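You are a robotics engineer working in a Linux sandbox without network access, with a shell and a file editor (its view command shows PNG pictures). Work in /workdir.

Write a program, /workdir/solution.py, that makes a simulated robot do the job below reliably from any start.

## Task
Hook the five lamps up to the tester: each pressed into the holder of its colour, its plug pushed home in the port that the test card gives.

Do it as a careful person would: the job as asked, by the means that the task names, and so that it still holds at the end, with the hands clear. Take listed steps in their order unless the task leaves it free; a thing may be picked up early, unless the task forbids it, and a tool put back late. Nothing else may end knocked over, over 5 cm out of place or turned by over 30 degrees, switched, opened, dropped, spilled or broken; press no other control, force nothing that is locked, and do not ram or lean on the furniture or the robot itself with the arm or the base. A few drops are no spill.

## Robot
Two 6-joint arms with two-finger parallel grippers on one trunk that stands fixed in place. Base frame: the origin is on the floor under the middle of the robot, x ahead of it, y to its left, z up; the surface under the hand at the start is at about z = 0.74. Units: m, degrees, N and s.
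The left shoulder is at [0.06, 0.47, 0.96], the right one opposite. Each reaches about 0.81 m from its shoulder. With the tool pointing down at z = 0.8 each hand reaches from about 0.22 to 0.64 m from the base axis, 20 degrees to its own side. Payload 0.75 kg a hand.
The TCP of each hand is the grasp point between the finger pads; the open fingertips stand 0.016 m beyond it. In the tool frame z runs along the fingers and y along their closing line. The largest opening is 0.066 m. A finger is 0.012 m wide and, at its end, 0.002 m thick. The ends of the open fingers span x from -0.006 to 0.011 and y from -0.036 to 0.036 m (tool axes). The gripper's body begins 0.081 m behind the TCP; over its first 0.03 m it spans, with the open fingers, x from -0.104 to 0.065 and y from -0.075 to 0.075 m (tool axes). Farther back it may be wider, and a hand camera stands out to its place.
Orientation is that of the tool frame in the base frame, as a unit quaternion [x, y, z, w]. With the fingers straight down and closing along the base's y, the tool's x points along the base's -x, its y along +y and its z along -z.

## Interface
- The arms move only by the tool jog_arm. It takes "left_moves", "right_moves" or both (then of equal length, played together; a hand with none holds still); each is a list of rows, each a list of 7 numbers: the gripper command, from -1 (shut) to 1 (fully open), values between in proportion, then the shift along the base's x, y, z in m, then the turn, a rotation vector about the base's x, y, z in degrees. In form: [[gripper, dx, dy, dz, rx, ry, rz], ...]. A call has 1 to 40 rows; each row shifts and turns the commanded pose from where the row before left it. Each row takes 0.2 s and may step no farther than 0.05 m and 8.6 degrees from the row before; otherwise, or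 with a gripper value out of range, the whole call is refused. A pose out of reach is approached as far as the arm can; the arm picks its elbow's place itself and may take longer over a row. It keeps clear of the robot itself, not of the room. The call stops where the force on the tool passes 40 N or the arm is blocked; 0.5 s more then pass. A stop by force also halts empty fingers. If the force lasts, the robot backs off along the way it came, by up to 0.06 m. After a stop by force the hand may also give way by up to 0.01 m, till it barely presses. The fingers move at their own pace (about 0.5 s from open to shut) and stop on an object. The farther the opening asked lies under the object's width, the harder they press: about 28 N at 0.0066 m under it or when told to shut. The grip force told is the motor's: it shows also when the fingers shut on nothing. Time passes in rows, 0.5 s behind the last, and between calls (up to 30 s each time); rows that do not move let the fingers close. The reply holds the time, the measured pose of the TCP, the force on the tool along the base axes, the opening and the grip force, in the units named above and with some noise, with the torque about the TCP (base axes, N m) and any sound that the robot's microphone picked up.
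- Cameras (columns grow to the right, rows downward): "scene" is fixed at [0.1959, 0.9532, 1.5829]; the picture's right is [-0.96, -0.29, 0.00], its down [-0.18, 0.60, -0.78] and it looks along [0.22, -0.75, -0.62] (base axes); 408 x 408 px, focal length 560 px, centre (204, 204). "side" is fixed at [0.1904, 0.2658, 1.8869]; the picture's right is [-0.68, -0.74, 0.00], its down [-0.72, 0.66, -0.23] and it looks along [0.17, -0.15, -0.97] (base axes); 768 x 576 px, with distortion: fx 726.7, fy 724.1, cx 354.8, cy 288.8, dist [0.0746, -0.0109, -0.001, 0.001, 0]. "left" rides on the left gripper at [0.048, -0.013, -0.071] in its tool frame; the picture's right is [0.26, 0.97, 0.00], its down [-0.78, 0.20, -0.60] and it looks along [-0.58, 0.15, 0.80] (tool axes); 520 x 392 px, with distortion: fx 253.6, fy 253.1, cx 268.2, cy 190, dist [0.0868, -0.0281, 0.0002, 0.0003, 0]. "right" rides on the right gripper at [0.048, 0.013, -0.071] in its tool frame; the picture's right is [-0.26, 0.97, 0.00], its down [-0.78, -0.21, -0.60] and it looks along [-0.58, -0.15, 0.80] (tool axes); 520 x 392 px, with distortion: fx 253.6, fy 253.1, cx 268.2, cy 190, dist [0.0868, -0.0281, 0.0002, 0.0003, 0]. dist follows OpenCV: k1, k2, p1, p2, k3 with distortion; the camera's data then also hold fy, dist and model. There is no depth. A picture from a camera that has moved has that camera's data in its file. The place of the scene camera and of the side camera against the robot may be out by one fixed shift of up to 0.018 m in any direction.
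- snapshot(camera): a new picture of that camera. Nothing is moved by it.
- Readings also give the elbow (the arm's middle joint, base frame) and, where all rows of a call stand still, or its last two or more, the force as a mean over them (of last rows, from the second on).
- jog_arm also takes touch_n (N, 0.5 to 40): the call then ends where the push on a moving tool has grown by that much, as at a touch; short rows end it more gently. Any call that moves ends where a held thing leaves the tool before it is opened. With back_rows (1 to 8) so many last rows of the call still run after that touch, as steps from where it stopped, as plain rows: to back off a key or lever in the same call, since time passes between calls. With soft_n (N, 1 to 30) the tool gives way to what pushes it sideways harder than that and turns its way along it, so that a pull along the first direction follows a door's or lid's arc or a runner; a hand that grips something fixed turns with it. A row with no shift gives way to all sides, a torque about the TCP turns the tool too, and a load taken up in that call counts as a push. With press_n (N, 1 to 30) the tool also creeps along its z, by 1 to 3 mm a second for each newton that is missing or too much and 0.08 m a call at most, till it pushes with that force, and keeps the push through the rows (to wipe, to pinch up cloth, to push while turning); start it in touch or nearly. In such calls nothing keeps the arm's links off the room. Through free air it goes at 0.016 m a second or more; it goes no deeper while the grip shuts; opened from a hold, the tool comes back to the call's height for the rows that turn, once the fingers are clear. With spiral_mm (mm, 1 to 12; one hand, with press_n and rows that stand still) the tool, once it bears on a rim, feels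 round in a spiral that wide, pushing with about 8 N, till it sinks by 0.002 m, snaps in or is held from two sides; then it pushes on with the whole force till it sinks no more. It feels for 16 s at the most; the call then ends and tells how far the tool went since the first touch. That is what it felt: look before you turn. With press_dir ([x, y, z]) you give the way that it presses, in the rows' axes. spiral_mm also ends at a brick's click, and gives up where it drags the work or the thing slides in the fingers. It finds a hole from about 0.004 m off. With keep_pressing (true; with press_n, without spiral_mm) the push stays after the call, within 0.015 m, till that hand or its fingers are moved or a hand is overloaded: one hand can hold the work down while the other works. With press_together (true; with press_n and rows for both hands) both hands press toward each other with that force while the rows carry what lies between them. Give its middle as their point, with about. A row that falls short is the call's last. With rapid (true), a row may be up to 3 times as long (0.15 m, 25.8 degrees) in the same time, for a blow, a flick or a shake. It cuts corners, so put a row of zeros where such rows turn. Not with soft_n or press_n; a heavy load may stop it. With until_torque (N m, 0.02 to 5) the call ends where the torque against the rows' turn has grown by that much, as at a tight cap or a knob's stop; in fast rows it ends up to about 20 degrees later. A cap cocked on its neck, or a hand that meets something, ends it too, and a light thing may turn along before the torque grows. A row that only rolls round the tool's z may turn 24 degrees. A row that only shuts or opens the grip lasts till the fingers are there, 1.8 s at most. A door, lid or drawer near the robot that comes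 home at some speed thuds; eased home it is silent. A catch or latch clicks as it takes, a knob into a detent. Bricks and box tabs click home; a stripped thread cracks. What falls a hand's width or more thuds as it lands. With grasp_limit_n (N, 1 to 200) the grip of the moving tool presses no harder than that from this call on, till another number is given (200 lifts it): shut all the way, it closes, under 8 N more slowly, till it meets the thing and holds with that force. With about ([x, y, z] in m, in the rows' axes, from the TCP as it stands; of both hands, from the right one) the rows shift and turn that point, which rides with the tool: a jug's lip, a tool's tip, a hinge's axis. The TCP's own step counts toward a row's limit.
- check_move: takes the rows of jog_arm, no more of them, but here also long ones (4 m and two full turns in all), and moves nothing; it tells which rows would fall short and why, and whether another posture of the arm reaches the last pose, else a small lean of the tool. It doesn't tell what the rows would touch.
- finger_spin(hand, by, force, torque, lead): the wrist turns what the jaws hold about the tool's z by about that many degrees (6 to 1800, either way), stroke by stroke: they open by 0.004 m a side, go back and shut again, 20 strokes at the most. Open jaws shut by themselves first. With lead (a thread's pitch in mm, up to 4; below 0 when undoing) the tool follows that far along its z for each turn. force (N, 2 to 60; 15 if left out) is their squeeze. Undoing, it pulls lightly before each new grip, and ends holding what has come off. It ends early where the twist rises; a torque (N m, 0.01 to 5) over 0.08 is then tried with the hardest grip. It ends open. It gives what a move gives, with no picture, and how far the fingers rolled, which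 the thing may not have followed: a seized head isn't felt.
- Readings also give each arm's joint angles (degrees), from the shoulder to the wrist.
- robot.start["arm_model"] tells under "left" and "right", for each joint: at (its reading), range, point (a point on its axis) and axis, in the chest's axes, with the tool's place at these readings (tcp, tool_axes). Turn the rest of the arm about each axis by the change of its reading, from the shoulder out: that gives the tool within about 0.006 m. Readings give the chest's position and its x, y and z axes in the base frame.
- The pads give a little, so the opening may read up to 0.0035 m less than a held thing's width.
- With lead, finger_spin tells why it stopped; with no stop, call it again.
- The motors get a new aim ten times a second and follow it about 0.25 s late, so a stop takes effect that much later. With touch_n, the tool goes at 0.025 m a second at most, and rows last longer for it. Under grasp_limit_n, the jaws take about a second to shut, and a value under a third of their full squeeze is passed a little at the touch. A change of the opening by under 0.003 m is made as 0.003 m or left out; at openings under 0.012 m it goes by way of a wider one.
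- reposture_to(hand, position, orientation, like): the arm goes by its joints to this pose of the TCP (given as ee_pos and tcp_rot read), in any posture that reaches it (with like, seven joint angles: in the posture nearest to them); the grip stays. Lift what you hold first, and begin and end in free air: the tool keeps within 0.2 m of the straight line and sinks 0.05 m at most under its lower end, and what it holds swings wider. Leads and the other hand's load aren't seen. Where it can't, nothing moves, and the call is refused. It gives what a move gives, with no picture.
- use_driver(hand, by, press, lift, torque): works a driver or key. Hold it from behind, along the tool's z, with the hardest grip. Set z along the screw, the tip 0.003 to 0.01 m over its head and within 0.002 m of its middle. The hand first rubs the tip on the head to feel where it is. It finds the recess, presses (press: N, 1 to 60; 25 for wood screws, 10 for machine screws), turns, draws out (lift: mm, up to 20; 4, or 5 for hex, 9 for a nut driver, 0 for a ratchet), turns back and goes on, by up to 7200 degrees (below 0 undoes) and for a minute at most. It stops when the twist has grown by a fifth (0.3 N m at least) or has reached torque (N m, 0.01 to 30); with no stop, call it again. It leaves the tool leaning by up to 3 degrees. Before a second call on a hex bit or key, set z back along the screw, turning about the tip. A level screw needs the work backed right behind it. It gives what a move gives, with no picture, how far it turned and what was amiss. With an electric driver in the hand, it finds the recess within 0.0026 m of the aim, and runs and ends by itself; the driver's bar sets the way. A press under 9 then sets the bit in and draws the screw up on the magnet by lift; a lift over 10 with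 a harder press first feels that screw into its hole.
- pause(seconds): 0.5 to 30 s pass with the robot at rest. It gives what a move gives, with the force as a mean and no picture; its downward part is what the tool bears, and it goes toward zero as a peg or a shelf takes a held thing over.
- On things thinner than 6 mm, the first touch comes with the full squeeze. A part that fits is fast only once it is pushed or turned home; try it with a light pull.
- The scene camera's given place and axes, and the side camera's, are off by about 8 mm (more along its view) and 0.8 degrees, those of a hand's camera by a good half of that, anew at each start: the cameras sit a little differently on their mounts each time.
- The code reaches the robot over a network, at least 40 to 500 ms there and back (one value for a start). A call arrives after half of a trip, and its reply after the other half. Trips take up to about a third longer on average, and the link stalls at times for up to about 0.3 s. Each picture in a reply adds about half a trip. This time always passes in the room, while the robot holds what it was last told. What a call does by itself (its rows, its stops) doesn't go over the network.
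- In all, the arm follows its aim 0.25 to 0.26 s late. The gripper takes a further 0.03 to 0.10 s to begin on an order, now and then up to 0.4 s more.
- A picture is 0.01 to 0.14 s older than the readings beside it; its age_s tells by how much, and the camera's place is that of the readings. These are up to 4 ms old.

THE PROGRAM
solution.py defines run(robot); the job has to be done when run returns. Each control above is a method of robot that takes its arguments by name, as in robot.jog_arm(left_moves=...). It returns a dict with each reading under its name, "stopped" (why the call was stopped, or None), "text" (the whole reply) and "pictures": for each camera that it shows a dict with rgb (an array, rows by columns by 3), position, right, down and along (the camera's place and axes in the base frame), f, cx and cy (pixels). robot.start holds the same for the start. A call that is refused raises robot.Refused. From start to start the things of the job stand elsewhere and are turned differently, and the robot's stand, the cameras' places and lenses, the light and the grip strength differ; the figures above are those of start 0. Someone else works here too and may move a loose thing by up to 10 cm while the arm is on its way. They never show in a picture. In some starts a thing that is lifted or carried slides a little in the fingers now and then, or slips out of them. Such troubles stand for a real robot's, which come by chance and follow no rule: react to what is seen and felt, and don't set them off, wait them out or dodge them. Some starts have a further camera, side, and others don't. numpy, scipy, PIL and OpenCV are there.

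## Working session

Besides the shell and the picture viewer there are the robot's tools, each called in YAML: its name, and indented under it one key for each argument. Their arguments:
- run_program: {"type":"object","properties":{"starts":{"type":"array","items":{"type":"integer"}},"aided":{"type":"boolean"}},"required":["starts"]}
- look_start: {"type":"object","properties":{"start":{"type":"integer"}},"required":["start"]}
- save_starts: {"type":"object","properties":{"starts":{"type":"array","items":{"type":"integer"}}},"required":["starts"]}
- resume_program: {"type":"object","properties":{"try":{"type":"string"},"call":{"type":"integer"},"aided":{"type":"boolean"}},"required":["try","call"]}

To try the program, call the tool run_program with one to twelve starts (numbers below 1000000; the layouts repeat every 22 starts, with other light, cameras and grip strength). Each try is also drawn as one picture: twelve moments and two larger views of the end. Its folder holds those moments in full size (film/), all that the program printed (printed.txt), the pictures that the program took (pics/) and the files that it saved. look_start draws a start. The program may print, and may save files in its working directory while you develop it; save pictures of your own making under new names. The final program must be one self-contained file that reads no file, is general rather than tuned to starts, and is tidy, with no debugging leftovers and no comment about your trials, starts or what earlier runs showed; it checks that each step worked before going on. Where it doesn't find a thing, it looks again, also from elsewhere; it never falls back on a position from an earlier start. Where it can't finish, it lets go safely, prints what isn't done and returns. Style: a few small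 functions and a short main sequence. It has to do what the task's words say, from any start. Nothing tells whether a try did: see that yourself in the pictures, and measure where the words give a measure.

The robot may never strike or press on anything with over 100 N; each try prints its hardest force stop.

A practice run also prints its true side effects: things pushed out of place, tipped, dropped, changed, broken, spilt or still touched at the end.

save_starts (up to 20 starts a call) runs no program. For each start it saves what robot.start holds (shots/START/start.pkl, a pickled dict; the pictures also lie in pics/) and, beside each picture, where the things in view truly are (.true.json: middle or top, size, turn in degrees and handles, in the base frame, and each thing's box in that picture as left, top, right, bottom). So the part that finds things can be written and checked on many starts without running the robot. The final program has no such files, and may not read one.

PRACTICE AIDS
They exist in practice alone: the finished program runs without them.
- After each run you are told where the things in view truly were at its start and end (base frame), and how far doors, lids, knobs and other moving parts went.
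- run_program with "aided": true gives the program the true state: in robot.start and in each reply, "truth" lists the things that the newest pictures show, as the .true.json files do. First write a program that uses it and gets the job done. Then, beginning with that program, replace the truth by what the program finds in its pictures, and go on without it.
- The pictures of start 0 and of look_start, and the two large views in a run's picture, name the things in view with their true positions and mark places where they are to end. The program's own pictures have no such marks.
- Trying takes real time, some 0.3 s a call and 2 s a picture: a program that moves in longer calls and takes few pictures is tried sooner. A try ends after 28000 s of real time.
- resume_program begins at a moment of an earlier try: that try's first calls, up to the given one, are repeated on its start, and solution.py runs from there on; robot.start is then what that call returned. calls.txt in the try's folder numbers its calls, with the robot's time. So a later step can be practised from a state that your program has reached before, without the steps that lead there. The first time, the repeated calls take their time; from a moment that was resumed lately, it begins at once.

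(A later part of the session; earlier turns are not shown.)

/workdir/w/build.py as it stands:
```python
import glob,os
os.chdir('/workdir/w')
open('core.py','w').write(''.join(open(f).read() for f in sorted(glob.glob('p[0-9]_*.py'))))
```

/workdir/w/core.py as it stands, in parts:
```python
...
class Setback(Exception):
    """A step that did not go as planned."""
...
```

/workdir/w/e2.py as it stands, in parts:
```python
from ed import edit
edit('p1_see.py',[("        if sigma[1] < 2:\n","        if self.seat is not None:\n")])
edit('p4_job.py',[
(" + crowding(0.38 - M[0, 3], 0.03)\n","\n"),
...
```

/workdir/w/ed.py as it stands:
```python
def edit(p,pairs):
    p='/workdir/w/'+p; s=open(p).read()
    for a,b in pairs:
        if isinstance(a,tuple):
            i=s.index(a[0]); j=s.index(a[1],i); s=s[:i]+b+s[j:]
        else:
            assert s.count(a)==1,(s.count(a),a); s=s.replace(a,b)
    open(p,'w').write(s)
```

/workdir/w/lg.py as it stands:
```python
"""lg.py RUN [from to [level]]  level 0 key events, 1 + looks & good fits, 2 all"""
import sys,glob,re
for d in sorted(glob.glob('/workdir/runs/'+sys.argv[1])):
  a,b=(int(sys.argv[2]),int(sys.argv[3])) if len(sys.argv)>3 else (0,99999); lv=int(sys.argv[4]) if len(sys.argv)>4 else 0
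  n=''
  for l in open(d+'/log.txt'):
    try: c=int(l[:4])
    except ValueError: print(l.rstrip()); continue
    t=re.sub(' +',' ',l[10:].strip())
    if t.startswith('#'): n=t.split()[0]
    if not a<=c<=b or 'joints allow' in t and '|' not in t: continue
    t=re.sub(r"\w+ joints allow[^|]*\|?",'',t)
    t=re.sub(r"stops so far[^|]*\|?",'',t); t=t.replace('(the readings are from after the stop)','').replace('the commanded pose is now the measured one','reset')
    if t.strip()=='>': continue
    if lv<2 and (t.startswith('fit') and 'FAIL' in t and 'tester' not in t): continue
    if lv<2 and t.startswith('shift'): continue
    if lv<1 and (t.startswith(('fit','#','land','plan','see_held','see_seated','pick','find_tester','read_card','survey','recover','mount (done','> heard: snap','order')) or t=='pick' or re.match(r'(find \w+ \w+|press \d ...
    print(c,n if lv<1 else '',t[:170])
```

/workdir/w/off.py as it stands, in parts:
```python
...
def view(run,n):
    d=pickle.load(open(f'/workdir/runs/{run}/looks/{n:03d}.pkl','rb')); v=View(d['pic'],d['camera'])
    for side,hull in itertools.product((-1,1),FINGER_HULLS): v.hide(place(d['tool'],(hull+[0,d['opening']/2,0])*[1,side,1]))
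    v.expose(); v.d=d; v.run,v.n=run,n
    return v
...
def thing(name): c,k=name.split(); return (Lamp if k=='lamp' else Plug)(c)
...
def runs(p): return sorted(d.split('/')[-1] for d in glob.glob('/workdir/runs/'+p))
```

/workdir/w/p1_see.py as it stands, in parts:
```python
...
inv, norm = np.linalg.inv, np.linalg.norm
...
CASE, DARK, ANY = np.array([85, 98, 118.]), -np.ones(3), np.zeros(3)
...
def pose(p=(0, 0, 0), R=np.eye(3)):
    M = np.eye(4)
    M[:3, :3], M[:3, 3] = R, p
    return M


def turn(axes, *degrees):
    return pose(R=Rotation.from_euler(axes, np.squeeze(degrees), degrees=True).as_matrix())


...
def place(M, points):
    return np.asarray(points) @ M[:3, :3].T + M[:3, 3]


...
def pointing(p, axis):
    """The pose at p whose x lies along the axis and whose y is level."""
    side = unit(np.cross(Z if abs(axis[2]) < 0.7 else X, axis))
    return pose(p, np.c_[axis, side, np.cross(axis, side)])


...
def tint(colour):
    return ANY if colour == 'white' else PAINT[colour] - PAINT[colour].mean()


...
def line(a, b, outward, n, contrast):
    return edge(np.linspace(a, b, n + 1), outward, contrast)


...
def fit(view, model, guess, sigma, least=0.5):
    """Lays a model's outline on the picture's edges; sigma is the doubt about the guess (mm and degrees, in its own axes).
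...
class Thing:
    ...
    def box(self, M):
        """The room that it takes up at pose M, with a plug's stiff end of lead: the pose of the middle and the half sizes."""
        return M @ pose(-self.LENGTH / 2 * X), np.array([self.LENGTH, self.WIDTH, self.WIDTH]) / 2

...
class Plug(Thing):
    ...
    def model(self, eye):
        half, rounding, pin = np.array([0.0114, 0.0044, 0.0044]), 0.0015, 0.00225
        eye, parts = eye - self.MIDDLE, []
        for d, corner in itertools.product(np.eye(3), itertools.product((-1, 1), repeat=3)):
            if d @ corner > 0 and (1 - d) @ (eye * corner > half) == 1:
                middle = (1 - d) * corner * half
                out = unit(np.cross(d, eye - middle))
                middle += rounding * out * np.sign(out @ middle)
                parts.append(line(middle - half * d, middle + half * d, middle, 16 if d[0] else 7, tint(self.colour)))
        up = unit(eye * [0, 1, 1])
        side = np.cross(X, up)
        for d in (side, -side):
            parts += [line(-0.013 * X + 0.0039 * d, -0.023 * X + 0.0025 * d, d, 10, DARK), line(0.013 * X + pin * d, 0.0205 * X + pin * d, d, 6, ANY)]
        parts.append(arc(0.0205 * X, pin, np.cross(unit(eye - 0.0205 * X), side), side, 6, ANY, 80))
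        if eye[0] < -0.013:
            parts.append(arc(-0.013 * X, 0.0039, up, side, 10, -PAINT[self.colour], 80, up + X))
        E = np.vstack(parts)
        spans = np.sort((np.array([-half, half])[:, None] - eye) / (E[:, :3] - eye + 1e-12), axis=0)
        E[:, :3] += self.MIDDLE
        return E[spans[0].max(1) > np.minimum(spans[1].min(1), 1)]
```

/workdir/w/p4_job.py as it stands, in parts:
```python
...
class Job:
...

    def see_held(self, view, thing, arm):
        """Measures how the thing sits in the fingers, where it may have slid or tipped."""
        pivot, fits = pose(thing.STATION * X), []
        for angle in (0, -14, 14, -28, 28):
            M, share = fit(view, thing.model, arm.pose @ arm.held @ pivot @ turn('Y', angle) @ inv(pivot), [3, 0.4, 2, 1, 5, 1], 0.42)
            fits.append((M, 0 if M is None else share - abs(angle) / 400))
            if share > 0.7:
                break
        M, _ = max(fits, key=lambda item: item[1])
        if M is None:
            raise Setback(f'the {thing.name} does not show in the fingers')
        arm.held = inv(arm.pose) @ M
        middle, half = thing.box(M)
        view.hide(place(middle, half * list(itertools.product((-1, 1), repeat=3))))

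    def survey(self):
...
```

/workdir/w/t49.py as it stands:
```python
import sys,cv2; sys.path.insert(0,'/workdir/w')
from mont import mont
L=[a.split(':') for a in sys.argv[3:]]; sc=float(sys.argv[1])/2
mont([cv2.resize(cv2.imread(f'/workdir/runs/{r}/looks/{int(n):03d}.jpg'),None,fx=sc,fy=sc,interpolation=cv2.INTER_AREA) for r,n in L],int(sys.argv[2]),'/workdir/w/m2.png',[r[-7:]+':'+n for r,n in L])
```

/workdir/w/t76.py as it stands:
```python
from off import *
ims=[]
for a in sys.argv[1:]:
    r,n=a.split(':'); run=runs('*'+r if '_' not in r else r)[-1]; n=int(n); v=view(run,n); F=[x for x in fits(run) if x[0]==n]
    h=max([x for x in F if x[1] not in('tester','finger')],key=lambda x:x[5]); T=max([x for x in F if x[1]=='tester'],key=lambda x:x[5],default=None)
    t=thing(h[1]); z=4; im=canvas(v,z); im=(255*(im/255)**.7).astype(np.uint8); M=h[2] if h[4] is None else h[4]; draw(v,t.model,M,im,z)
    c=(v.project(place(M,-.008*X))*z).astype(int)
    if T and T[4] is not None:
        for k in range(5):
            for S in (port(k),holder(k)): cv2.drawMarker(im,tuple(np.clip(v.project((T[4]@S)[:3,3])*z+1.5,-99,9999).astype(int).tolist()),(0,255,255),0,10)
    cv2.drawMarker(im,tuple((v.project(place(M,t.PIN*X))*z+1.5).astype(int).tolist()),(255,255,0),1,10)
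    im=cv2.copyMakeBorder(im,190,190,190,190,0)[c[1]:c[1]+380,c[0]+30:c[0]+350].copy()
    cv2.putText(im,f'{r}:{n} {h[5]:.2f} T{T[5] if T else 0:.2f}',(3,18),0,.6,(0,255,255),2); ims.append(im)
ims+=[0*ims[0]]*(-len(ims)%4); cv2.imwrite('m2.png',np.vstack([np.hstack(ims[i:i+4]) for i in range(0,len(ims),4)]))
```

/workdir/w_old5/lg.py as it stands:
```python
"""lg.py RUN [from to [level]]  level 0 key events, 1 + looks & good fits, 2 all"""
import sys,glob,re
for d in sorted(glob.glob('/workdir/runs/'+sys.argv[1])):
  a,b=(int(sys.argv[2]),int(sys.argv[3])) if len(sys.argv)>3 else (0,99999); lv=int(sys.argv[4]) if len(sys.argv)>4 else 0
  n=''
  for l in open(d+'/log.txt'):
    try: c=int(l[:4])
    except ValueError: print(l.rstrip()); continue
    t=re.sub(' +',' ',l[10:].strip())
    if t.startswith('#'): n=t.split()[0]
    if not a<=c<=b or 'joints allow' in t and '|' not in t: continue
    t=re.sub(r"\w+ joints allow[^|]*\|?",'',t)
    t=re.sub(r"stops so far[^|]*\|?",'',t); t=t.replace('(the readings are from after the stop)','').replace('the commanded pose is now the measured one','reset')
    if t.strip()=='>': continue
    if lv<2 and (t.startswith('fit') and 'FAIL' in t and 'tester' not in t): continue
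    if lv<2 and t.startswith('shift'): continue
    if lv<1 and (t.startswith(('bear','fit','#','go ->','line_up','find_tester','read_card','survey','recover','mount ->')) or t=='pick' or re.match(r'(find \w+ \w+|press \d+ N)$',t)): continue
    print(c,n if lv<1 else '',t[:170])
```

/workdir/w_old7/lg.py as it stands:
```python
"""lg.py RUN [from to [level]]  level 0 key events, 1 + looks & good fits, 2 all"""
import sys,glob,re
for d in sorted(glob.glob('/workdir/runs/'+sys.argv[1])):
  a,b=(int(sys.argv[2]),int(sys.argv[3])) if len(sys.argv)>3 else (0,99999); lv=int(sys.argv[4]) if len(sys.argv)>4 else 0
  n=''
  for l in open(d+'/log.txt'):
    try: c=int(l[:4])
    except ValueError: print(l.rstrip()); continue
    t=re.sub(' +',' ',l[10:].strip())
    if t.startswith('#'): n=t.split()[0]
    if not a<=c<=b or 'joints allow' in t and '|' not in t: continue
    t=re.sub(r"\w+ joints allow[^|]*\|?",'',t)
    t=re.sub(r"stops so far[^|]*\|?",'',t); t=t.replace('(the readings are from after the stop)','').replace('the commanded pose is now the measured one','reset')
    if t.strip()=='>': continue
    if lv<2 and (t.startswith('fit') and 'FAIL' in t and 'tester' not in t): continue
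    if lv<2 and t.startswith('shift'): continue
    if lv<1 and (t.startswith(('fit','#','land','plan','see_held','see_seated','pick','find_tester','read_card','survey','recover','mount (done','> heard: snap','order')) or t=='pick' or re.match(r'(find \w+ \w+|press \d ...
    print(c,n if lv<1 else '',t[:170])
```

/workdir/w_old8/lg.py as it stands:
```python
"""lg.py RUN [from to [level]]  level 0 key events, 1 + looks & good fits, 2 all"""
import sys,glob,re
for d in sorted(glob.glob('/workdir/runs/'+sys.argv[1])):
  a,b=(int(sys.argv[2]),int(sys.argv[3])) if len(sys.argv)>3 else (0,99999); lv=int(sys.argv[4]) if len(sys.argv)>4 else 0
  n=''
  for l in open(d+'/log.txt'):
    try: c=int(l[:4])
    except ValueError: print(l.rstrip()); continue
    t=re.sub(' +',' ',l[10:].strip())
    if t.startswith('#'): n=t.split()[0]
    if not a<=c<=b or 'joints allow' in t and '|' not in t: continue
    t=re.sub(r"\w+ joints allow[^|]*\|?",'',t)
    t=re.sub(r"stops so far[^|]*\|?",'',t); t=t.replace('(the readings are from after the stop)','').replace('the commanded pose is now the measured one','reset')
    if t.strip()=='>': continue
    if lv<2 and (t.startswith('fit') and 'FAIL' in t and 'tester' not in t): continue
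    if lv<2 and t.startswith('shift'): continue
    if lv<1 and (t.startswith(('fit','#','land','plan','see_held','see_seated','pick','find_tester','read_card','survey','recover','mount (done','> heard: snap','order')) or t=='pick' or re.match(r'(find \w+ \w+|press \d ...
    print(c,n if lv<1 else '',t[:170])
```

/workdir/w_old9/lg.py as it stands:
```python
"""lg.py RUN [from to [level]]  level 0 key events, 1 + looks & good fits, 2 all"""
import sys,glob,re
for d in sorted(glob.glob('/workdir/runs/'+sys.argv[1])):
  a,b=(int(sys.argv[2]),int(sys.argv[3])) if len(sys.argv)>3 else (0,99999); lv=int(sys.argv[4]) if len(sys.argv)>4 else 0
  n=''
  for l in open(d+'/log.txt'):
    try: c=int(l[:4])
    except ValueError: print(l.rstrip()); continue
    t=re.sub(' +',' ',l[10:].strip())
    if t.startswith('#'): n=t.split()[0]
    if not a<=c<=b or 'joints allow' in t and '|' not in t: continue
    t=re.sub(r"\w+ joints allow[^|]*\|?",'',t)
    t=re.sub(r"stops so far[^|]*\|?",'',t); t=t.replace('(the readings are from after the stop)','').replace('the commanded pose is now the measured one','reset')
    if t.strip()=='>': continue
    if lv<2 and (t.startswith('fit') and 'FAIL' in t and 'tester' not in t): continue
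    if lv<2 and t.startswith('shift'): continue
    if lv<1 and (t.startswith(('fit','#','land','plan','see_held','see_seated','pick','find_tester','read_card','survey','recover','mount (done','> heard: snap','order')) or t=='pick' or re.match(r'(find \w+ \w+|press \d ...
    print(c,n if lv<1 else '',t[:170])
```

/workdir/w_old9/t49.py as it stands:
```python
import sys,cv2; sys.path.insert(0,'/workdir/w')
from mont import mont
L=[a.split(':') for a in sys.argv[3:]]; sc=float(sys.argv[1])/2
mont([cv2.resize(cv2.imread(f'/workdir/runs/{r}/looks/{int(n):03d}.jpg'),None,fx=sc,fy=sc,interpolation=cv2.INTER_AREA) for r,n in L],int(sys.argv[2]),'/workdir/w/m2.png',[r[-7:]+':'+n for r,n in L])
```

```bash
cd /workdir/w && python3 t76.py start126:83 start126:85 start126:88 start126:93 start126:98 start126:82 start126:84 start126:87 && python3 lg.py 037_start126 0 9999 0 | grep -A40 "white plug" | cut -c1-170 | head -50
```

```text
388 #79 mount =========== white plug
390 #80 find -> (299,300,739 h128 e-0) true [0.295, 0.293, 0.746] tilt 90
392 #81 approach -> left cost 2.97 angle 25 rolls 10,-10 goal (-56,-96,-29 h0 e0)
399 #83 reconsider left cost 2.97 angle 25 rolls 10,-20 goal (-56,-96,-29 h0 e0)
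407 #85 poke MISS (-0.4 0.5 0.5) (2.5 -2.3 0.3) q51,75 slip -1,15
419 #88 poke in (-2.2 -0.2 0.2) (3.2 -1.2 0.2) q51,76 slip -1,16
419 #88 hold_down right y -96
425 #89 brace -7.0 F [-4.2 -0.8 10.8] at [ 29. -124. 3.] [ 29. 40. 102. 91. 41. -34.]
426 #89 brace -13.0 F [-1.9 1. 15.9] at [ 29. -124. 3.] [ 29. 40. 101. 90. 41. -34.]
427 #89 brace -19.0 F [ 1.4 3.6 22.8] at [ 29. -124. 3.] [ 29. 40. 101. 90. 41. -34.]
428 #89 brace -24.916747747960965 F [ 8.1 8.8 26.6] at [ 29. -125. 3.] [ 29. 40. 101. 90. 41. -34.]
437 #89 > stopped in row 4 (left hand): the arm was blocked; reset
438 #89 brace 0.0 F [ 8. 4.9 -7.3] at [ 45. -105. 22.] [ 29. 36. 102. 86. 41. -29.]
439 #89 push FAIL 25.1N 3.2 3.4 3.4 3.4 3.4 3.5 3.5 3.9 4.0 (4.0 -2.5 -1.6) F [14 15 18 16 19 23 23 23]
451 #93 poke in (-1.5 -0.6 0.5) (3.6 -2.4 -0.3) q52,72 slip 0,11
451 #93 hold_down right y -96
457 #94 brace -7.0 F [-3. -3.5 11.2] at [ 28. -125. 3.] [ 29. 40. 102. 91. 41. -35.]
458 #94 brace -13.0 F [-0.9 1.6 17.1] at [ 28. -125. 3.] [ 29. 40. 102. 91. 41. -35.]
459 #94 brace -19.0 F [ 3.5 4.9 22.6] at [ 28. -125. 3.] [ 29. 40. 102. 91. 41. -36.]
460 #94 brace -24.74102753848695 F [ 1.9 6.8 28.1] at [ 28. -126. 3.] [ 29. 40. 102. 91. 41. -36.]
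469 #94 > stopped in row 4 (left hand): the arm was blocked; reset
470 #94 brace 0.0 F [ 7.4 4.8 -6.8] at [ 43. -106. 23.] [ 29. 36. 102. 86. 41. -30.]
471 #94 push FAIL 25.1N 3.6 4.1 4.2 4.3 4.3 4.5 4.7 4.9 5.2 (5.2 -3.8 -2.9) F [10 10 25 22 22 22 28 28]
484 #98 poke in (-2.5 1.1 -0.8) (3.3 -0.7 -1.3) q50,72 slip 0,2
484 #98 hold_down right y -96
489 #99 brace -7.0 F [-0.7 -1.5 11.9] at [ 27. -122. 4.] [ 29. 40. 102. 92. 41. -35.]
490 #99 brace -13.0 F [ 0.1 0.8 17.6] at [ 27. -122. 4.] [ 29. 40. 102. 92. 41. -35.]
491 #99 brace -19.0 F [ 1.1 4.3 22.7] at [ 27. -122. 4.] [ 29. 40. 102. 92. 41. -35.]
492 #99 brace -24.913432771613316 F [ 6. 8.5 27.8] at [ 27. -122. 4.] [ 29. 40. 102. 92. 41. -36.]
501 #99 > stopped in row 3 (left hand): the arm was blocked; reset
502 #99 brace 0.0 F [ 6.9 4.3 -6.9] at [ 40. -104. 21.] [ 29. 37. 102. 88. 41. -31.]
503 #99 push FAIL 25.1N 3.3 3.6 3.6 3.8 4.0 4.0 4.0 4.2 4.6 (4.6 -2.4 -2.4) F [11 21 14 19 20 22 25 23]
514 #103 poke MISS (-2.7 0.0 1.1) (2.2 -2.1 0.6) q53,63 slip -1,-15
515 #103 !! SETBACK the white plug did not go into its socket
515 #103 PRINT the white plug did not go into its socket; trying again
516 #103 set_down
523 #104 set_down -> (297,-40,755 h-41 e2)
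528 #105 find -> (305,-45,743 h-39 e-3) true [0.288, -0.04, 0.753] tilt 81 rel [-132. -51. -15.]
530 #106 approach -> right cost 0.64 angle 25 rolls 0,0 goal (-56,-96,-29 h0 e0)
546 #110 poke MISS (-1.8 0.6 0.5) (0.8 3.0 0.1) q34,101 slip 1,-1
557 #113 poke in (-2.2 0.2 0.6) (4.9 -0.1 0.1) q34,100 slip 2,-1
557 #113 hold_down left y -96
563 #114 brace -7.0 F [-5.5 8.7 16. ] at [ 33. -43. 6.] [43. 54. 64. 47. 43. -8.]
564 #114 brace -13.0 F [-0.8 1.4 21.5] at [ 33. -44. 6.] [44. 54. 63. 47. 43. -8.]
565 #114 brace -19.0 F [ 5.1 -3.4 29. ] at [ 33. -44. 6.] [44. 53. 63. 46. 43. -8.]
574 #114 brace 0.0 F [-0.5 -0.4 -5.8] at [ 31. -59. 19.] [44. 53. 63. 46. 45. -5.]
575 #114 push SNAP 20.1N 4.9 5.7 6.4 7.4 9.0 9.7 9.9 11.3 (11.3 -0.0 0.0) F [17 20 19 23 27 30 29]
577 #114 check
586 #117 check -> []
587 #117 PRINT All five lamps are hooked up.
```

View /workdir/w/m2.png

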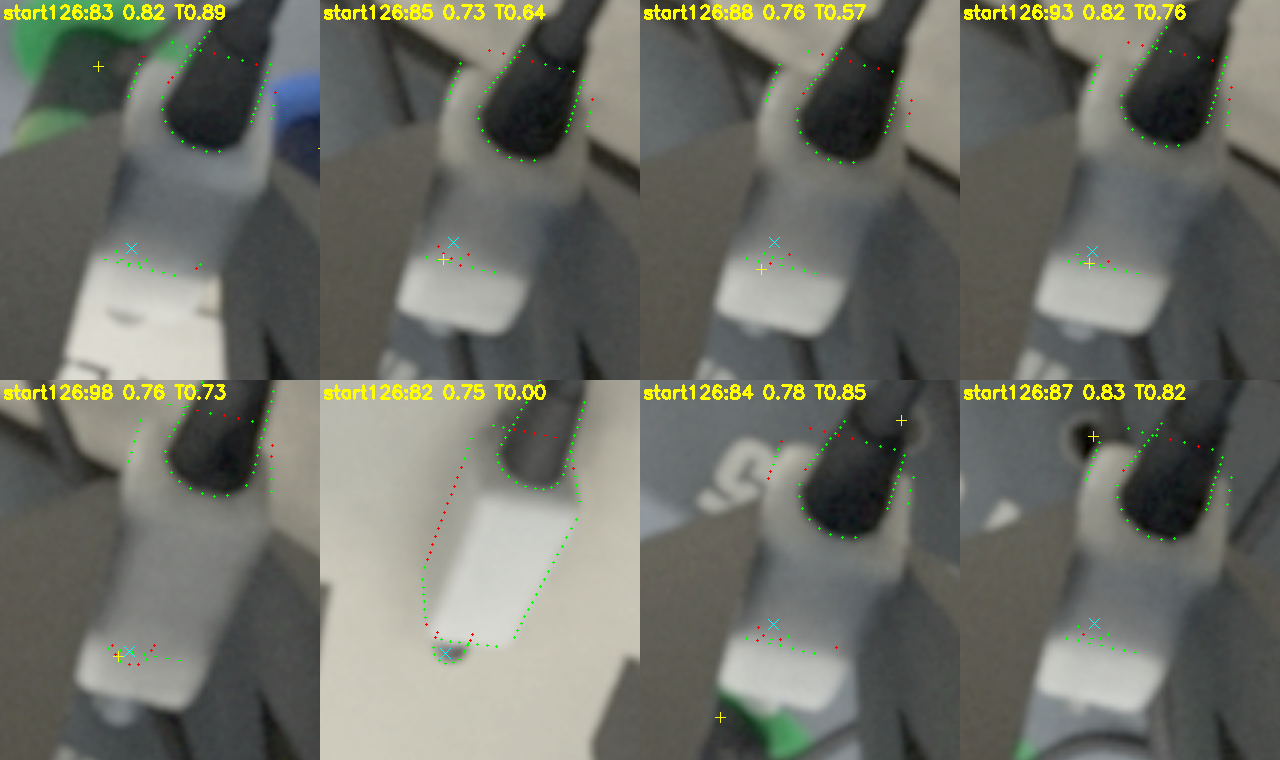

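```bash
cd /workdir/w && mkdir -p ../w_old10 && cp p*.py dev.py ../w_old10/ && cat > e1.py <<'EOF'
from ed import edit
edit('p1_see.py',[
("""                parts.append(line(middle - half * d, middle + half * d, middle, 16 if d[0] else 7, tint(self.colour)))
""","""                before_case = self.colour == 'white' and middle[0] > 0.01 and norm(eye) < 0.11
                parts.append(line(middle - half * d, middle + half * d, middle, 16 if d[0] else 7, -DARK if before_case else tint(self.colour)))
"""),
])
edit('p4_job.py',[
(('    def see_held(','        middle, half = thing.box(M)'),'''    def see_held(self, view, thing, arm):
        """Measures how the thing sits in the fingers, where it may have slid or tipped. A plug may be held by its edges."""
        pivot, fits, roll = pose(thing.STATION * X), [], 45 * (arm.opening > thing.WIDTH + 0.001)
        for angle in (0, -14, 14, -28, 28):
            guess = arm.pose @ arm.held @ pivot @ turn('YX', angle, roll) @ inv(pivot)
            M, share = fit(view, thing.model, guess, [3, 1.4, 1.4, 10, 4, 4] if roll else [3, 0.4, 2, 1, 5, 1], 0.42)
            fits.append((M, 0 if M is None else share - abs(angle) / 400))
            if share > 0.7:
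                break
        M, _ = max(fits, key=lambda item: item[1])
        if M is None:
            raise Setback(f'the {thing.name} does not show in the fingers')
        slip = inv(arm.pose @ arm.held) @ M
        arm.held = arm.held @ pointing(slip[:3, 3], slip[:3, 0])
'''),
])
EOF
python3 e1.py && python3 build.py && cat > t78.py <<'EOF'
from off import *
class A: pass
name=sys.argv[2] if len(sys.argv)>2 else 'white plug'
for run in runs(sys.argv[1]):
    F=[x for x in fits(run) if x[1]==name]; arm=None; out=[]
    for n in sorted({x[0] for x in F}):
        G=[x for x in F if x[0]==n]
        if list(G[0][3])!=[3,0.4,2,1,5,1]: arm=None; continue
        v=view(run,n); t=thing(name)
        if arm is None: arm=A(); arm.held=h0=inv(v.d['tool'])@G[0][2]; out.append('|')
        arm.pose,arm.opening=v.d['tool'],v.d['opening']
        old=max(G,key=lambda x:0 if x[4] is None else x[5])[4]
        try: Job.see_held(None,v,t,arm)
        except Setback: out.append(f'{n}:FAIL'); continue
        f=lambda H:'{:.0f},{:.0f}'.format(*((place(inv(h0)@H,t.PIN*X)-t.PIN*X)[[0,2]]*1000))
        a,b=f(inv(arm.pose)@old) if old is not None else 'F',f(arm.held)
        out.append(f'{n}:{a}>{b}')
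    print(run[-8:],' '.join(out))
EOF
python3 t78.py '037*'
```

```text
start110 | 95:1,2>1,2 96:0,2>0,2 97:0,3>0,3
start111 | 50:1,2>1,2 51:1,2>1,2 52:1,2>1,2
start112 | 52:1,-5>2,2 53:2,2>2,2 54:2,2>2,2
start113 | 56:2,1>2,2 57:2,1>2,1 58:2,1>2,1
start115 | 82:2,1>1,1 83:2,1>2,1 84:2,1>2,1 85:1,2>1,2 86:2,2>2,2 87:1,2>1,2
start116 | 71:-0,1>-1,1 72:-1,1>-1,1 73:-1,1>-1,1
start118 | 102:-2,2>-2,2 103:-3,2>-3,2 104:-3,2>-3,2
start121 | 77:-2,-2>-2,-2 78:-2,-2>-2,-2 79:-2,-2>-2,-2
start125 | 84:-2,-0>-2,-0 85:-2,-0>-2,-0 86:-2,-0>-2,-0
start126 | 83:-1,-5>1,3 84:-1,-7>1,3 85:-1,-7>1,3 86:-1,-7>2,2 87:-1,-7>1,3 88:-1,-7>1,3 90:-1,-5>0,5 91:-0,-5>1,5 92:0,-6>0,5 93:0,-6>1,4 95:-0,-4>-0,8 96:0,-2>-1,8 97:-0,-2>-2,8 98:0,-1>-0,8 100:0,-1>-1,10 101:-2,9>-2,10 102:-1,9>-4,16 103:-2,10>-2,10 | 108:1,-1>1,-1 109:0,-1>0,-1 110:1,-1>1,-1 111:1,-1>1,-1 112:1,-1>1,-1 113:2,-2>2,-2
start127 | 50:0,0>0,0 51:1,0>1,0 52:1,0>1,0
start128 | 87:-4,2>-5,3 88:-4,2>-4,2 89:-3,2>-3,2
```

```bash
cd /workdir/runs && grep -h "heard" 03[3-7]*/log.txt | sed 's/.*heard: //' | cut -c1-40 | sort | uniq -c; grep -n "heard: .*pop" 03[3-7]*/log.txt | cut -c1-150; cd ../w; python3 lg.py 037_start121 305 330 1 | cut -c1-170
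```

```text
      2 pop
    319 snap
      1 snap | stopped in row 10 (left hand): th
      1 snap | stopped in row 5 (right hand): th
      2 snap | stopped in row 9 (left hand): the
037_start115/log.txt:823: 529  1330        > heard: pop
037_start121/log.txt:458: 322   824      > heard: pop
306  plan -> right cost 1.30 angle 110 rolls -10,-10 goal (0,0,2 h0 e-90)
309  #63 look right [453. -71. 908.] [ 53. 52. 40. -21. 94. 93.]
309  fit tester 0.89 (473,-89,798 h6 e1) d[1.4 2.5 -1.7 1.6 -2.6 -2.6]
309  fit white lamp 0.92 (472,-89,806 h69 e-86) d[-5.8 -0.4 -0.6 -0.0 2.3 1.7]
309  see_seated -> white lamp [-5.8 -0.4 -0.6 -0.0 2.3 1.7] true [0.472, -0.096, 0.811] tilt 4 rel [ 1. -1. 43.]
309  approach -> right cost 0.95 angle 110 rolls -10,-10 goal (0,0,2 h0 e-90)
311  land -> off [-0.6 -0.7 0.6 -0.4 0.5 0.1]
312  #64 look right [463. -83. 863.] [ 50. 46. 59. -20. 74. 101.]
312  fit white lamp 0.91 (471,-89,805 h71 e-86) d[0.5 -0.8 -0.9 0.0 0.1 -0.1]
314  land -> off [0.6 -0.5 1.1 -0.7 0.7 -0.1]
315  pick -> opening 0.0199 off [1.3 -0.0 -0.7 0.0 0.0 0.0]
319  > heard: snap
320  push SNAP 9.2N 8.3 9.5 10.4 10.8 11.5 (11.5 1.7 -1.9) F [ 4 11 13 15]
322  > heard: pop
322  mount =========== white plug
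322  find white plug
323  > heard: snap
325  #65 look left [205. 90. 932.] [ 74. 12. 100. -12. 67. 79.]
325  fit tester 0.65 (473,-89,798 h6 e1) FAIL
325  fit white plug 0.69 (255,45,736 h-120 e-2) d[-4.2 3.4 -9.7 5.9 1.5 0.0]
325  fit white plug 0.52 (432,37,796 h-8 e-1) d[-4.7 -11.0 -4.7 0.4 1.0 -19.7]
325  find -> (255,45,736 h-120 e-2) true [0.267, 0.06, 0.746] tilt 90
325  plan -> left cost 2.97 angle 25 rolls 0,0 goal (-140,160,-49 h0 e0)
327  #66 look left [277. 87. 842.] [ 50. 24. 104. 30. 50. -89.]
327  fit tester 0.79 (477,-94,804 h10 e-1) d[3.4 -4.7 5.4 -0.8 2.5 4.0]
327  fit white plug 0.85 (259,39,749 h-123 e4) d[-5.1 -0.7 2.6 7.0 -4.4 -3.0]
327  fit white plug 0.63 (359,-37,742 h142 e-2) d[-2.5 -0.4 -3.9 7.4 1.3 -14.0]
327  fit white plug 0.85 (260,40,749 h-123 e4) d[-5.4 -0.8 3.1 6.6 -5.7 -3.0]
327  approach -> left cost 0.69 angle 20 rolls 0,0 goal (-140,160,-49 h0 e0)
328  land -> off [-3.3 -4.2 0.8 0.0 -0.2 -0.7]
329  #67 look left [281. 71. 793.] [ 51. 32. 102. 35. 43. -96.]
329  fit white plug 0.88 (260,41,749 h-123 e5) d[-1.6 0.1 0.9 4.9 -0.5 0.6]
```

```bash
cd /workdir/w; python3 lg.py 037_start121 262 305 1 | cut -c1-170; python3 t49.py 0.8 3 037_start121:61 037_start121:63 037_start121:64
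```

```text
262  brace -7.0 F [-3.5 3. 19.6] at [ 34. 124. 15.] [ 35. 48. 82. 80. 40. -18.]
263  brace -13.0 F [-7.9 3.8 28.5] at [ 35. 124. 15.] [ 35. 48. 81. 80. 40. -19.]
266  > heard: snap
268  brace 0.0 F [ 5.7 -5.3 -6.7] at [ 28. 119. 17.] [ 35. 47. 82. 77. 40. -14.]
269  push SNAP 11.3N 5.3 6.8 8.0 10.7 (10.7 0.2 0.2) F [14 18 24]
271  mount =========== white lamp
271  plan -> left cost 2.60 angle 130 rolls -10,50 goal (0,0,2 h0 e-90)
274  #57 look left [449. 228. 864.] [ 45. 19. 114. -60. 38. 102.]
274  fit tester 0.00 (465,-92,798 h6 e1) FAIL
274  fit tester 0.00 (512,-69,797 h11 e14) FAIL
274  fit white lamp 0.88 (506,239,761 h-131 e-89) d[1.1 -0.5 2.5 0.0 -0.0 0.1]
274  plan -> left cost 2.61 angle 130 rolls -10,50 goal (0,0,2 h0 e-90)
274  approach -> left cost 2.61 angle 130 rolls -10,50 goal (0,0,2 h0 e-90)
276  land -> off [-0.3 0.9 0.5 -1.4 0.3 0.4]
277  #58 look left [482. 234. 812.] [ 41. 29. 110. -68. 33. 107.]
277  fit white lamp 0.92 (508,240,763 h-78 e-89) d[-1.9 0.9 1.4 0.0 -0.8 0.0]
278  land -> off [0.4 -0.8 0.8 0.0 0.2 -0.5]
279  pick -> opening 0.0193 off [0.8 0.0 -0.1 -0.0 -0.0 0.0]
285  laid (271,82,746 h138 e0)
287  #59 look left [399. -40. 893.] [ 60. 34. 82. -27. 27. 36.]
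287  fit white lamp 0.81 (404,-44,868 h51 e-88) d[-0.3 -0.1 1.3 0.0 1.2 0.4]
287  see_held -> [-0.3 -0.1 1.3 0.0 1.2 0.4]
287  fit tester 0.83 (470,-92,798 h8 e-1) d[5.4 -1.2 0.6 -2.0 2.8 2.1]
289  #60 look left [461. -87. 879.] [ 57. 50. 55. -15. 35. 25.]
289  fit white lamp 0.85 (464,-92,854 h-103 e-88) d[-0.2 -0.2 -0.1 -0.0 -0.9 0.1]
289  see_held -> [-0.5 -0.3 1.2 0.0 0.3 0.5]
289  fit tester 0.89 (471,-93,799 h8 e-2) d[0.2 -1.1 0.8 -0.3 0.2 -0.5]
291  land -> off [-0.3 0.6 -0.5 0.2 0.0 -0.0]
292  #61 look left [467. -88. 845.] [ 56. 54. 54. -12. 33. 23.]
292  fit white lamp 0.86 (471,-94,820 h-125 e-87) d[0.2 0.1 0.7 0.0 -0.0 -0.4]
292  see_held -> [-0.3 -0.2 1.8 0.0 0.3 0.1]
292  fit tester 0.89 (471,-93,800 h8 e-1) d[0.6 0.7 0.6 0.1 -0.1 0.3]
295  poke in (-2.0 1.0 -0.9) (7.6 1.6 -0.2) q53,56 slip -0,0
303  > stopped in row 5 (left hand): the force on the tool passed its limit at 40 N ; reset
303  push FAIL 22.1N 7.6 7.5 7.6 7.7 7.8 7.9 7.9 8.1 (8.1 1.1 -0.5) F [13 15 18 24 23 31 30]
304  #62 look left [467. -85. 832.] [ 56. 54. 56. -14. 30. 23.]
304  fit white lamp 0.88 (472,-91,808 h-65 e-85) d[-0.2 0.1 0.9 -0.0 -3.5 0.3]
304  see_held -> [-0.5 -0.1 2.8 0.0 -3.3 0.4]
304  fit tester 0.85 (472,-92,800 h8 e-1) d[0.9 0.5 0.3 0.1 -0.0 0.1]
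```

View /workdir/w/m2.png

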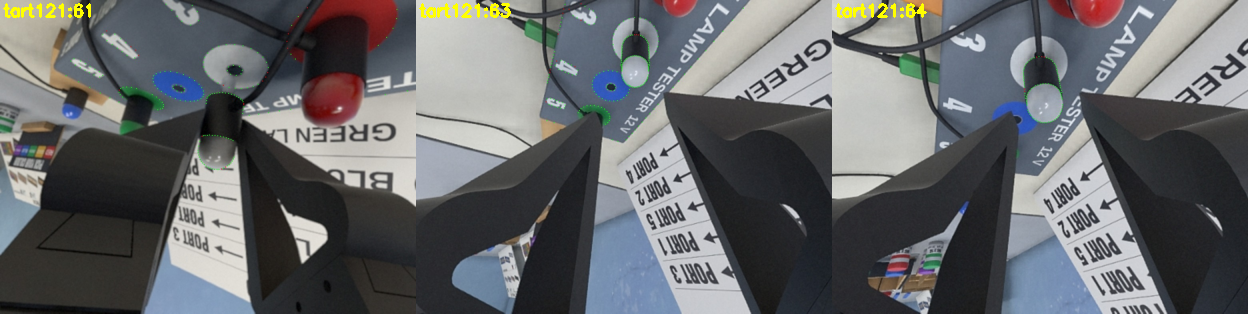

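```bash
cd /workdir/w; python3 lg.py 037_start115 0 9999 0 | grep -v "brace\|hold_down" | cut -c1-150 | head -70
```

```text
30 #12 mount =========== orange lamp
32 #13 approach -> left cost 0.55 angle 115 rolls 10,0 goal (0,96,2 h0 e-90)
38 #14 left (321,-20,745 h-93 e1)
51 #17 poke in (-2.0 -0.1 -1.4) (9.7 -1.0 -1.5) q35,85 slip 0,0
57 #17 push SNAP 16.0N 9.7 11.2 11.2 11.5 12.0 14.0 (14.0 -1.6 -1.4) F [11 13 15 17 20]
59 #17 mount =========== orange plug
62 #18 find -> (303,-26,747 h-86 e-2) true [0.297, -0.024, 0.746] tilt 90 rel [-129. -20. -22.]
65 #19 approach -> left cost 0.81 angle 25 rolls 0,0 goal (-56,0,-29 h0 e0)
82 #23 poke in (-1.3 0.1 1.0) (5.3 -0.2 -0.1) q47,75 slip 1,-2
96 #24 push SNAP 11.3N 5.3 6.3 6.8 11.1 (11.1 -0.3 -0.2) F [16 24 20]
98 #24 mount =========== red lamp
101 #25 approach -> right cost 0.95 angle 115 rolls 0,-20 goal (0,48,2 h0 e-90)
112 #26 laid (278,-108,746 h-140 e0)
124 #29 poke in (-2.1 -0.6 -0.6) (12.0 -1.2 -1.5) q52,53 slip 0,-1
128 #29 push SNAP 11.4N 12.0 12.7 12.8 13.6 (13.6 -0.6 -1.6) F [ 7 17 21]
130 #29 mount =========== red plug
132 #30 find -> (295,-120,747 h-177 e-5) true [0.301, -0.128, 0.754] tilt 57
136 #32 approach -> right cost 1.53 angle 180 rolls -180,170 goal (-140,-80,-49 h-50 e0)
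144 #33 set_down
149 #34 set_down -> (285,-34,750 h-58 e-1)
156 #36 approach -> left cost 3.89 angle 30 rolls -20,0 goal (-56,96,-29 h0 e0)
161 #37 !! SETBACK the red plug was not gripped
161 #37 PRINT the red plug was not gripped; trying again
254 #70 find -> NOT FOUND true [0.206, -0.063, 0.746] tilt 90
254 #70 mount =========== white lamp
257 #71 approach -> left cost 1.23 angle 115 rolls -10,0 goal (0,0,2 h0 e-90)
268 #72 laid (249,-89,746 h-167 e0)
285 #78 poke in (-1.5 0.1 -0.2) (11.2 -0.7 -1.5) q50,56 slip 1,-1
289 #78 push SNAP 11.4N 11.2 11.8 11.8 12.6 (12.6 -1.3 -1.8) F [17 11 14]
291 #78 mount =========== white plug
294 #79 find -> (289,-56,743 h-74 e-4) true [0.277, -0.055, 0.746] tilt 90
296 #80 approach -> right cost 1.77 angle 20 rolls 0,0 goal (-56,-96,-29 h0 e0)
315 #84 poke MISS (-2.2 0.8 -0.2) (2.9 1.3 -0.7) q33,101 slip 2,-1
328 #87 poke in (-1.8 -0.1 -0.4) (5.0 -0.5 -0.3) q33,102 slip 1,-1
343 #88 push SNAP 15.9N 5.0 5.9 6.6 8.0 8.9 10.1 (10.1 -0.1 -0.4) F [20 21 16 25 25]
345 #88 mount =========== green lamp
348 #89 approach -> left cost 1.34 angle 135 rolls -10,20 goal (0,-96,2 h0 e-90)
360 #90 laid (352,207,746 h101 e0)
362 #91 reconsider left cost 1.34 angle 135 rolls -10,30 goal (0,-96,2 h0 e-90)
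374 #93 poke in (-5.7 0.5 0.2) (10.5 0.6 -2.5) q52,60 slip 1,0
381 #93 push SNAP 18.3N 10.5 11.2 11.3 11.6 12.0 12.8 13.7 (13.7 -0.4 -2.6) F [13 17 15 16 21 19]
383 #93 mount =========== green plug
385 #94 find -> (390,205,741 h68 e4) true [0.367, 0.188, 0.746] tilt 89
387 #95 approach -> left cost 0.85 angle 25 rolls 0,-10 goal (-56,-48,-29 h0 e0)
403 #99 poke in (-1.4 0.3 0.7) (4.2 0.4 0.1) q50,69 slip -4,-3
418 #100 push SNAP 13.6N 4.2 5.5 6.2 8.7 10.9 (10.9 0.1 0.0) F [20 28 21 21]
420 #100 mount =========== blue lamp
423 #101 approach -> right cost 0.69 angle 115 rolls 20,20 goal (0,-48,2 h0 e-90)
434 #102 laid (329,-253,746 h-116 e0)
446 #105 poke in (-1.2 -0.3 -0.1) (11.3 -0.7 -1.2) q43,69 slip 0,-1
451 #105 push SNAP 13.7N 11.3 11.8 11.8 12.2 13.1 (13.1 -0.3 -2.0) F [ 9 12 16 18]
453 #105 mount =========== blue plug
455 #106 find -> (328,-263,742 h180 e4) true [0.33, -0.267, 0.746] tilt 90
457 #107 approach -> right cost 1.63 angle 25 rolls 0,10 goal (-56,48,-29 h0 e0)
478 #111 poke in (-1.9 1.8 0.1) (5.4 0.6 -0.3) q49,70 slip 2,-4
493 #112 push SNAP 13.6N 5.4 5.9 7.2 8.6 10.6 (10.6 0.9 -0.2) F [19 21 20 19]
495 #112 check
501 #114 check -> ['red plug']
501 #114 mount =========== red plug
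503 #115 find -> (337,-137,744 h-77 e-2) true [0.331, -0.129, 0.746] tilt 90
506 #116 approach -> left cost 3.49 angle 30 rolls 10,0 goal (-56,96,-29 h0 e0)
512 #117 !! SETBACK the fingers did not get round the red plug
512 #117 PRINT the fingers did not get round the red plug; trying again
516 #118 find -> (333,-132,747 h-92 e-1) true [0.326, -0.127, 0.746] tilt 90
519 #119 approach -> left cost 4.71 angle 20 rolls 10,0 goal (-56,96,-29 h0 e0)
529 #120 > heard: pop
540 #123 poke in (-1.7 -0.2 -0.3) (4.0 0.2 -0.3) q36,96 slip -2,0
555 #124 push SNAP 15.9N 4.0 4.9 5.3 6.3 8.4 10.3 (10.3 -0.0 -0.4) F [21 20 20 24 30]
557 #124 check
570 #129 check -> ['white plug']
```

```bash
cd /workdir/w; python3 lg.py 037_start115 130 180 1 | cut -c1-150; python3 t49.py 0.8 3 037_start115:34 037_start115:35 037_start115:36 037_start115:37 037_start115:38 037_start115:39
```

```text
130  mount =========== red plug
130  find red plug
132  #30 look right [ 209. -102. 945.] [ 73. 9. 102. -12. 66. 78.]
132  fit tester 0.95 (430,-15,806 h-8 e1) d[8.0 -3.5 9.3 -0.5 -0.1 -0.5]
132  fit red plug 0.88 (295,-120,747 h-177 e-5) d[0.3 0.2 1.1 1.0 5.1 3.0]
132  find -> (295,-120,747 h-177 e-5) true [0.301, -0.128, 0.754] tilt 57
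132  plan -> right cost 2.10 angle 20 rolls 0,20 goal (-56,96,-29 h0 e0)
134  #31 look right [ 329. -121. 859.] [ 48. 32. 83. 10. 77. -138.]
134  fit tester 0.54 (425,-12,808 h-9 e1) d[-4.9 2.1 1.9 -0.5 0.3 -0.7]
134  fit tester 0.81 (436,-15,798 h-9 e-11) d[33.2 0.3 -1.1 -0.0 -2.0 0.5]
134  fit red plug 0.80 (293,-127,741 h-171 e-34) d[-8.0 -0.3 -5.3 18.8 32.9 -8.1]
134  fit red plug 0.79 (291,-127,738 h-171 e-33) d[-6.4 -6.1 -5.2 -16.2 24.9 -21.7]
134  fit red plug 0.81 (293,-127,740 h-171 e-34) d[-5.7 -0.3 -2.4 20.3 3.8 -3.1]
134  fit red plug 0.78 (291,-127,738 h-171 e-33) d[-3.3 -3.2 -2.2 -17.6 1.4 -4.2]
134  fit red plug 0.81 (293,-127,740 h-171 e-34) d[-7.1 0.4 -5.4 17.4 29.2 0.7]
134  fit red plug 0.78 (291,-127,738 h-171 e-33) d[-5.6 -5.0 -5.5 -18.1 25.7 -11.8]
134  fit red plug 0.80 (292,-127,739 h-171 e-34) d[-4.9 0.4 -2.9 16.7 4.9 4.2]
134  fit red plug 0.77 (291,-127,738 h-171 e-33) d[-3.1 -2.5 -2.9 -21.0 5.7 2.1]
134  plan -> right cost 2.26 angle 170 rolls -180,-170 goal (-140,-80,-49 h-50 e0)
136  #32 look right [ 269. -129. 848.] [ 69. 15. 117. -33. 41. 84.]
136  fit tester 0.93 (423,-11,804 h-8 e1) d[-13.8 2.0 3.3 -0.1 -11.4 1.7]
136  fit red plug 0.70 (287,-117,750 h-174 e-7) d[4.3 3.4 4.3 2.4 6.8 5.6]
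136  fit red plug 0.88 (286,-118,748 h-173 e-26) d[4.5 4.5 1.6 13.0 27.0 3.9]
136  fit red plug 0.85 (286,-118,748 h-173 e-35) d[1.3 1.3 12.0 -9.7 1.2 -1.7]
136  approach -> right cost 1.53 angle 180 rolls -180,170 goal (-140,-80,-49 h-50 e0)
138  land -> off [2.3 1.4 0.7 0.8 -0.3 -0.5]
139  #33 look right [ 281. -120. 797.] [ 68. 24. 117. -43. 34. 95.]
139  fit red plug 0.79 (286,-119,746 h-174 e-28) d[1.3 0.3 -0.8 -1.9 1.8 -0.9]
139  fit red plug 0.83 (286,-119,746 h-173 e-33) d[1.6 0.4 -1.0 -3.9 7.1 -0.4]
142  land -> off [1.5 -0.1 -0.3 -0.3 0.3 -0.1]
143  pick -> opening 0.0109 off [1.1 0.0 -1.1 0.0 0.0 0.0]
144  set_down
146  #34 look right [216. -64. 902.] [ 74. 18. 97. -12. 61. 80.]
146  fit tester 0.89 (427,-15,804 h-8 e2) d[4.3 -3.4 0.9 0.1 -1.1 -0.2]
149  land -> off [0.9 0.4 -1.2 -0.2 -0.2 -0.0]
149  set_down -> (285,-34,750 h-58 e-1)
151  plan -> left cost 1.65 angle 20 rolls -10,0 goal (-56,96,-29 h0 e0)
154  #35 look left [277. 27. 848.] [ 60. 25. 101. 15. 35. -6.]
154  fit tester 0.92 (423,-24,797 h-9 e2) d[-2.8 -9.9 -7.1 -0.5 -0.3 -0.8]
154  fit red plug 0.83 (220,-58,738 h-102 e-1) d[3.0 2.9 -8.1 0.7 0.9 6.0]
154  plan -> left cost 4.95 angle 20 rolls -20,0 goal (-56,96,-29 h0 e0)
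156  #36 look left [261. -22. 833.] [ 58. 44. 71. 30. 68. -53.]
156  fit tester 0.88 (428,-22,793 h-9 e1) d[4.9 2.4 -4.0 -0.8 0.5 -0.2]
156  fit red plug 0.63 (223,-54,738 h-102 e-3) d[1.6 -0.3 -8.2 -2.2 2.8 5.9]
156  fit red plug 0.64 (224,-53,739 h-103 e-4) d[0.8 -0.1 -7.1 -4.0 3.9 5.5]
156  fit red plug 0.53 (226,-51,743 h-108 e-7) d[-1.8 -1.6 -3.1 -8.1 5.4 -4.8]
156  fit red plug 0.52 (224,-49,741 h-107 e-30) d[-1.4 -1.4 0.6 -10.0 0.3 0.9]
156  fit red plug 0.70 (224,-50,743 h-106 e-10) d[-2.2 1.3 2.0 24.5 -9.2 18.2]
156  fit red plug 0.67 (223,-54,737 h-103 e-5) d[1.8 -2.0 -8.4 -3.2 4.0 -0.7]
156  fit red plug 0.64 (224,-53,739 h-103 e-4) d[0.9 -1.6 -7.1 -3.6 3.0 -0.5]
156  fit red plug 0.60 (225,-51,743 h-103 e-5) d[-2.0 -2.3 -1.7 16.8 1.9 -4.3]
156  fit red plug 0.60 (225,-51,741 h-104 e-10) d[-0.7 -1.0 1.6 -6.2 -20.0 -3.3]
156  fit red plug 0.68 (224,-50,743 h-106 e-10) d[-2.3 0.6 2.8 26.2 -14.1 15.4]
156  approach -> left cost 3.89 angle 30 rolls -20,0 goal (-56,96,-29 h0 e0)
157  land -> off [-3.6 -2.7 0.6 -1.0 -0.7 -0.8]
158  #37 look left [251. -24. 790.] [ 59. 47. 73. 31. 63. -55.]
158  fit red plug 0.67 (221,-54,740 h-103 e-7) d[5.3 -1.4 -1.8 -2.4 -2.5 2.7]
158  fit red plug 0.72 (221,-55,740 h-102 e-3) d[6.1 -1.6 -2.0 -3.4 -7.3 3.6]
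158  fit red plug 0.69 (222,-52,743 h-103 e-4) d[2.7 -0.5 1.4 15.5 -1.7 6.4]
158  fit red plug 0.54 (221,-48,734 h-110 e-27) d[2.4 -3.9 -3.2 -3.3 -2.8 -4.0]
158  fit red plug 0.67 (222,-52,743 h-104 e-4) d[1.5 3.2 5.2 15.5 -13.5 21.8]
160  land -> off [-0.2 0.3 -0.7 0.2 -0.6 -0.2]
161  !! SETBACK the red plug was not gripped
161  PRINT the red plug was not gripped; trying again
161  recover
163  find red plug
166  #38 look right [151. -61. 930.] [ 83. 16. 95. -12. 70. 87.]
166  fit tester 0.97 (427,-16,805 h-8 e1) d[-1.8 6.7 12.3 1.0 0.2 0.4]
169  #39 look left [180. 6. 928.] [ 80. 26. 78. -11. 75. 83.]
169  fit tester 0.93 (434,-23,809 h-8 e3) d[7.5 -6.6 3.8 -0.8 -2.0 0.9]
169  fit red plug 0.48 (222,-79,739 h-77 e-2) d[2.7 -1.1 -6.9 5.3 1.3 -4.8]
172  #40 look right [ 182. -159. 928.] [ 75. 0. 117. -12. 62. 80.]
172  fit tester 0.94 (432,-16,808 h-9 e4) d[-3.0 7.3 -1.0 -0.1 -0.7 -1.5]
175  #41 look left [303. 7. 927.] [ 66. 34. 66. -10. 77. 68.]
175  fit tester 0.93 (433,-19,802 h-7 e2) d[1.5 -2.8 -6.4 0.9 1.6 2.0]
178  #42 look right [156. -59. 930.] [ 82. 16. 95. -11. 69. 86.]
178  fit tester 0.97 (427,-16,805 h-8 e1) d[-6.0 2.0 3.9 -0.1 0.9 -1.3]
178  fit red plug 0.50 (422,16,803 h-162 e0) d[-0.6 -1.3 1.9 -1.9 0.0 -6.1]
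```

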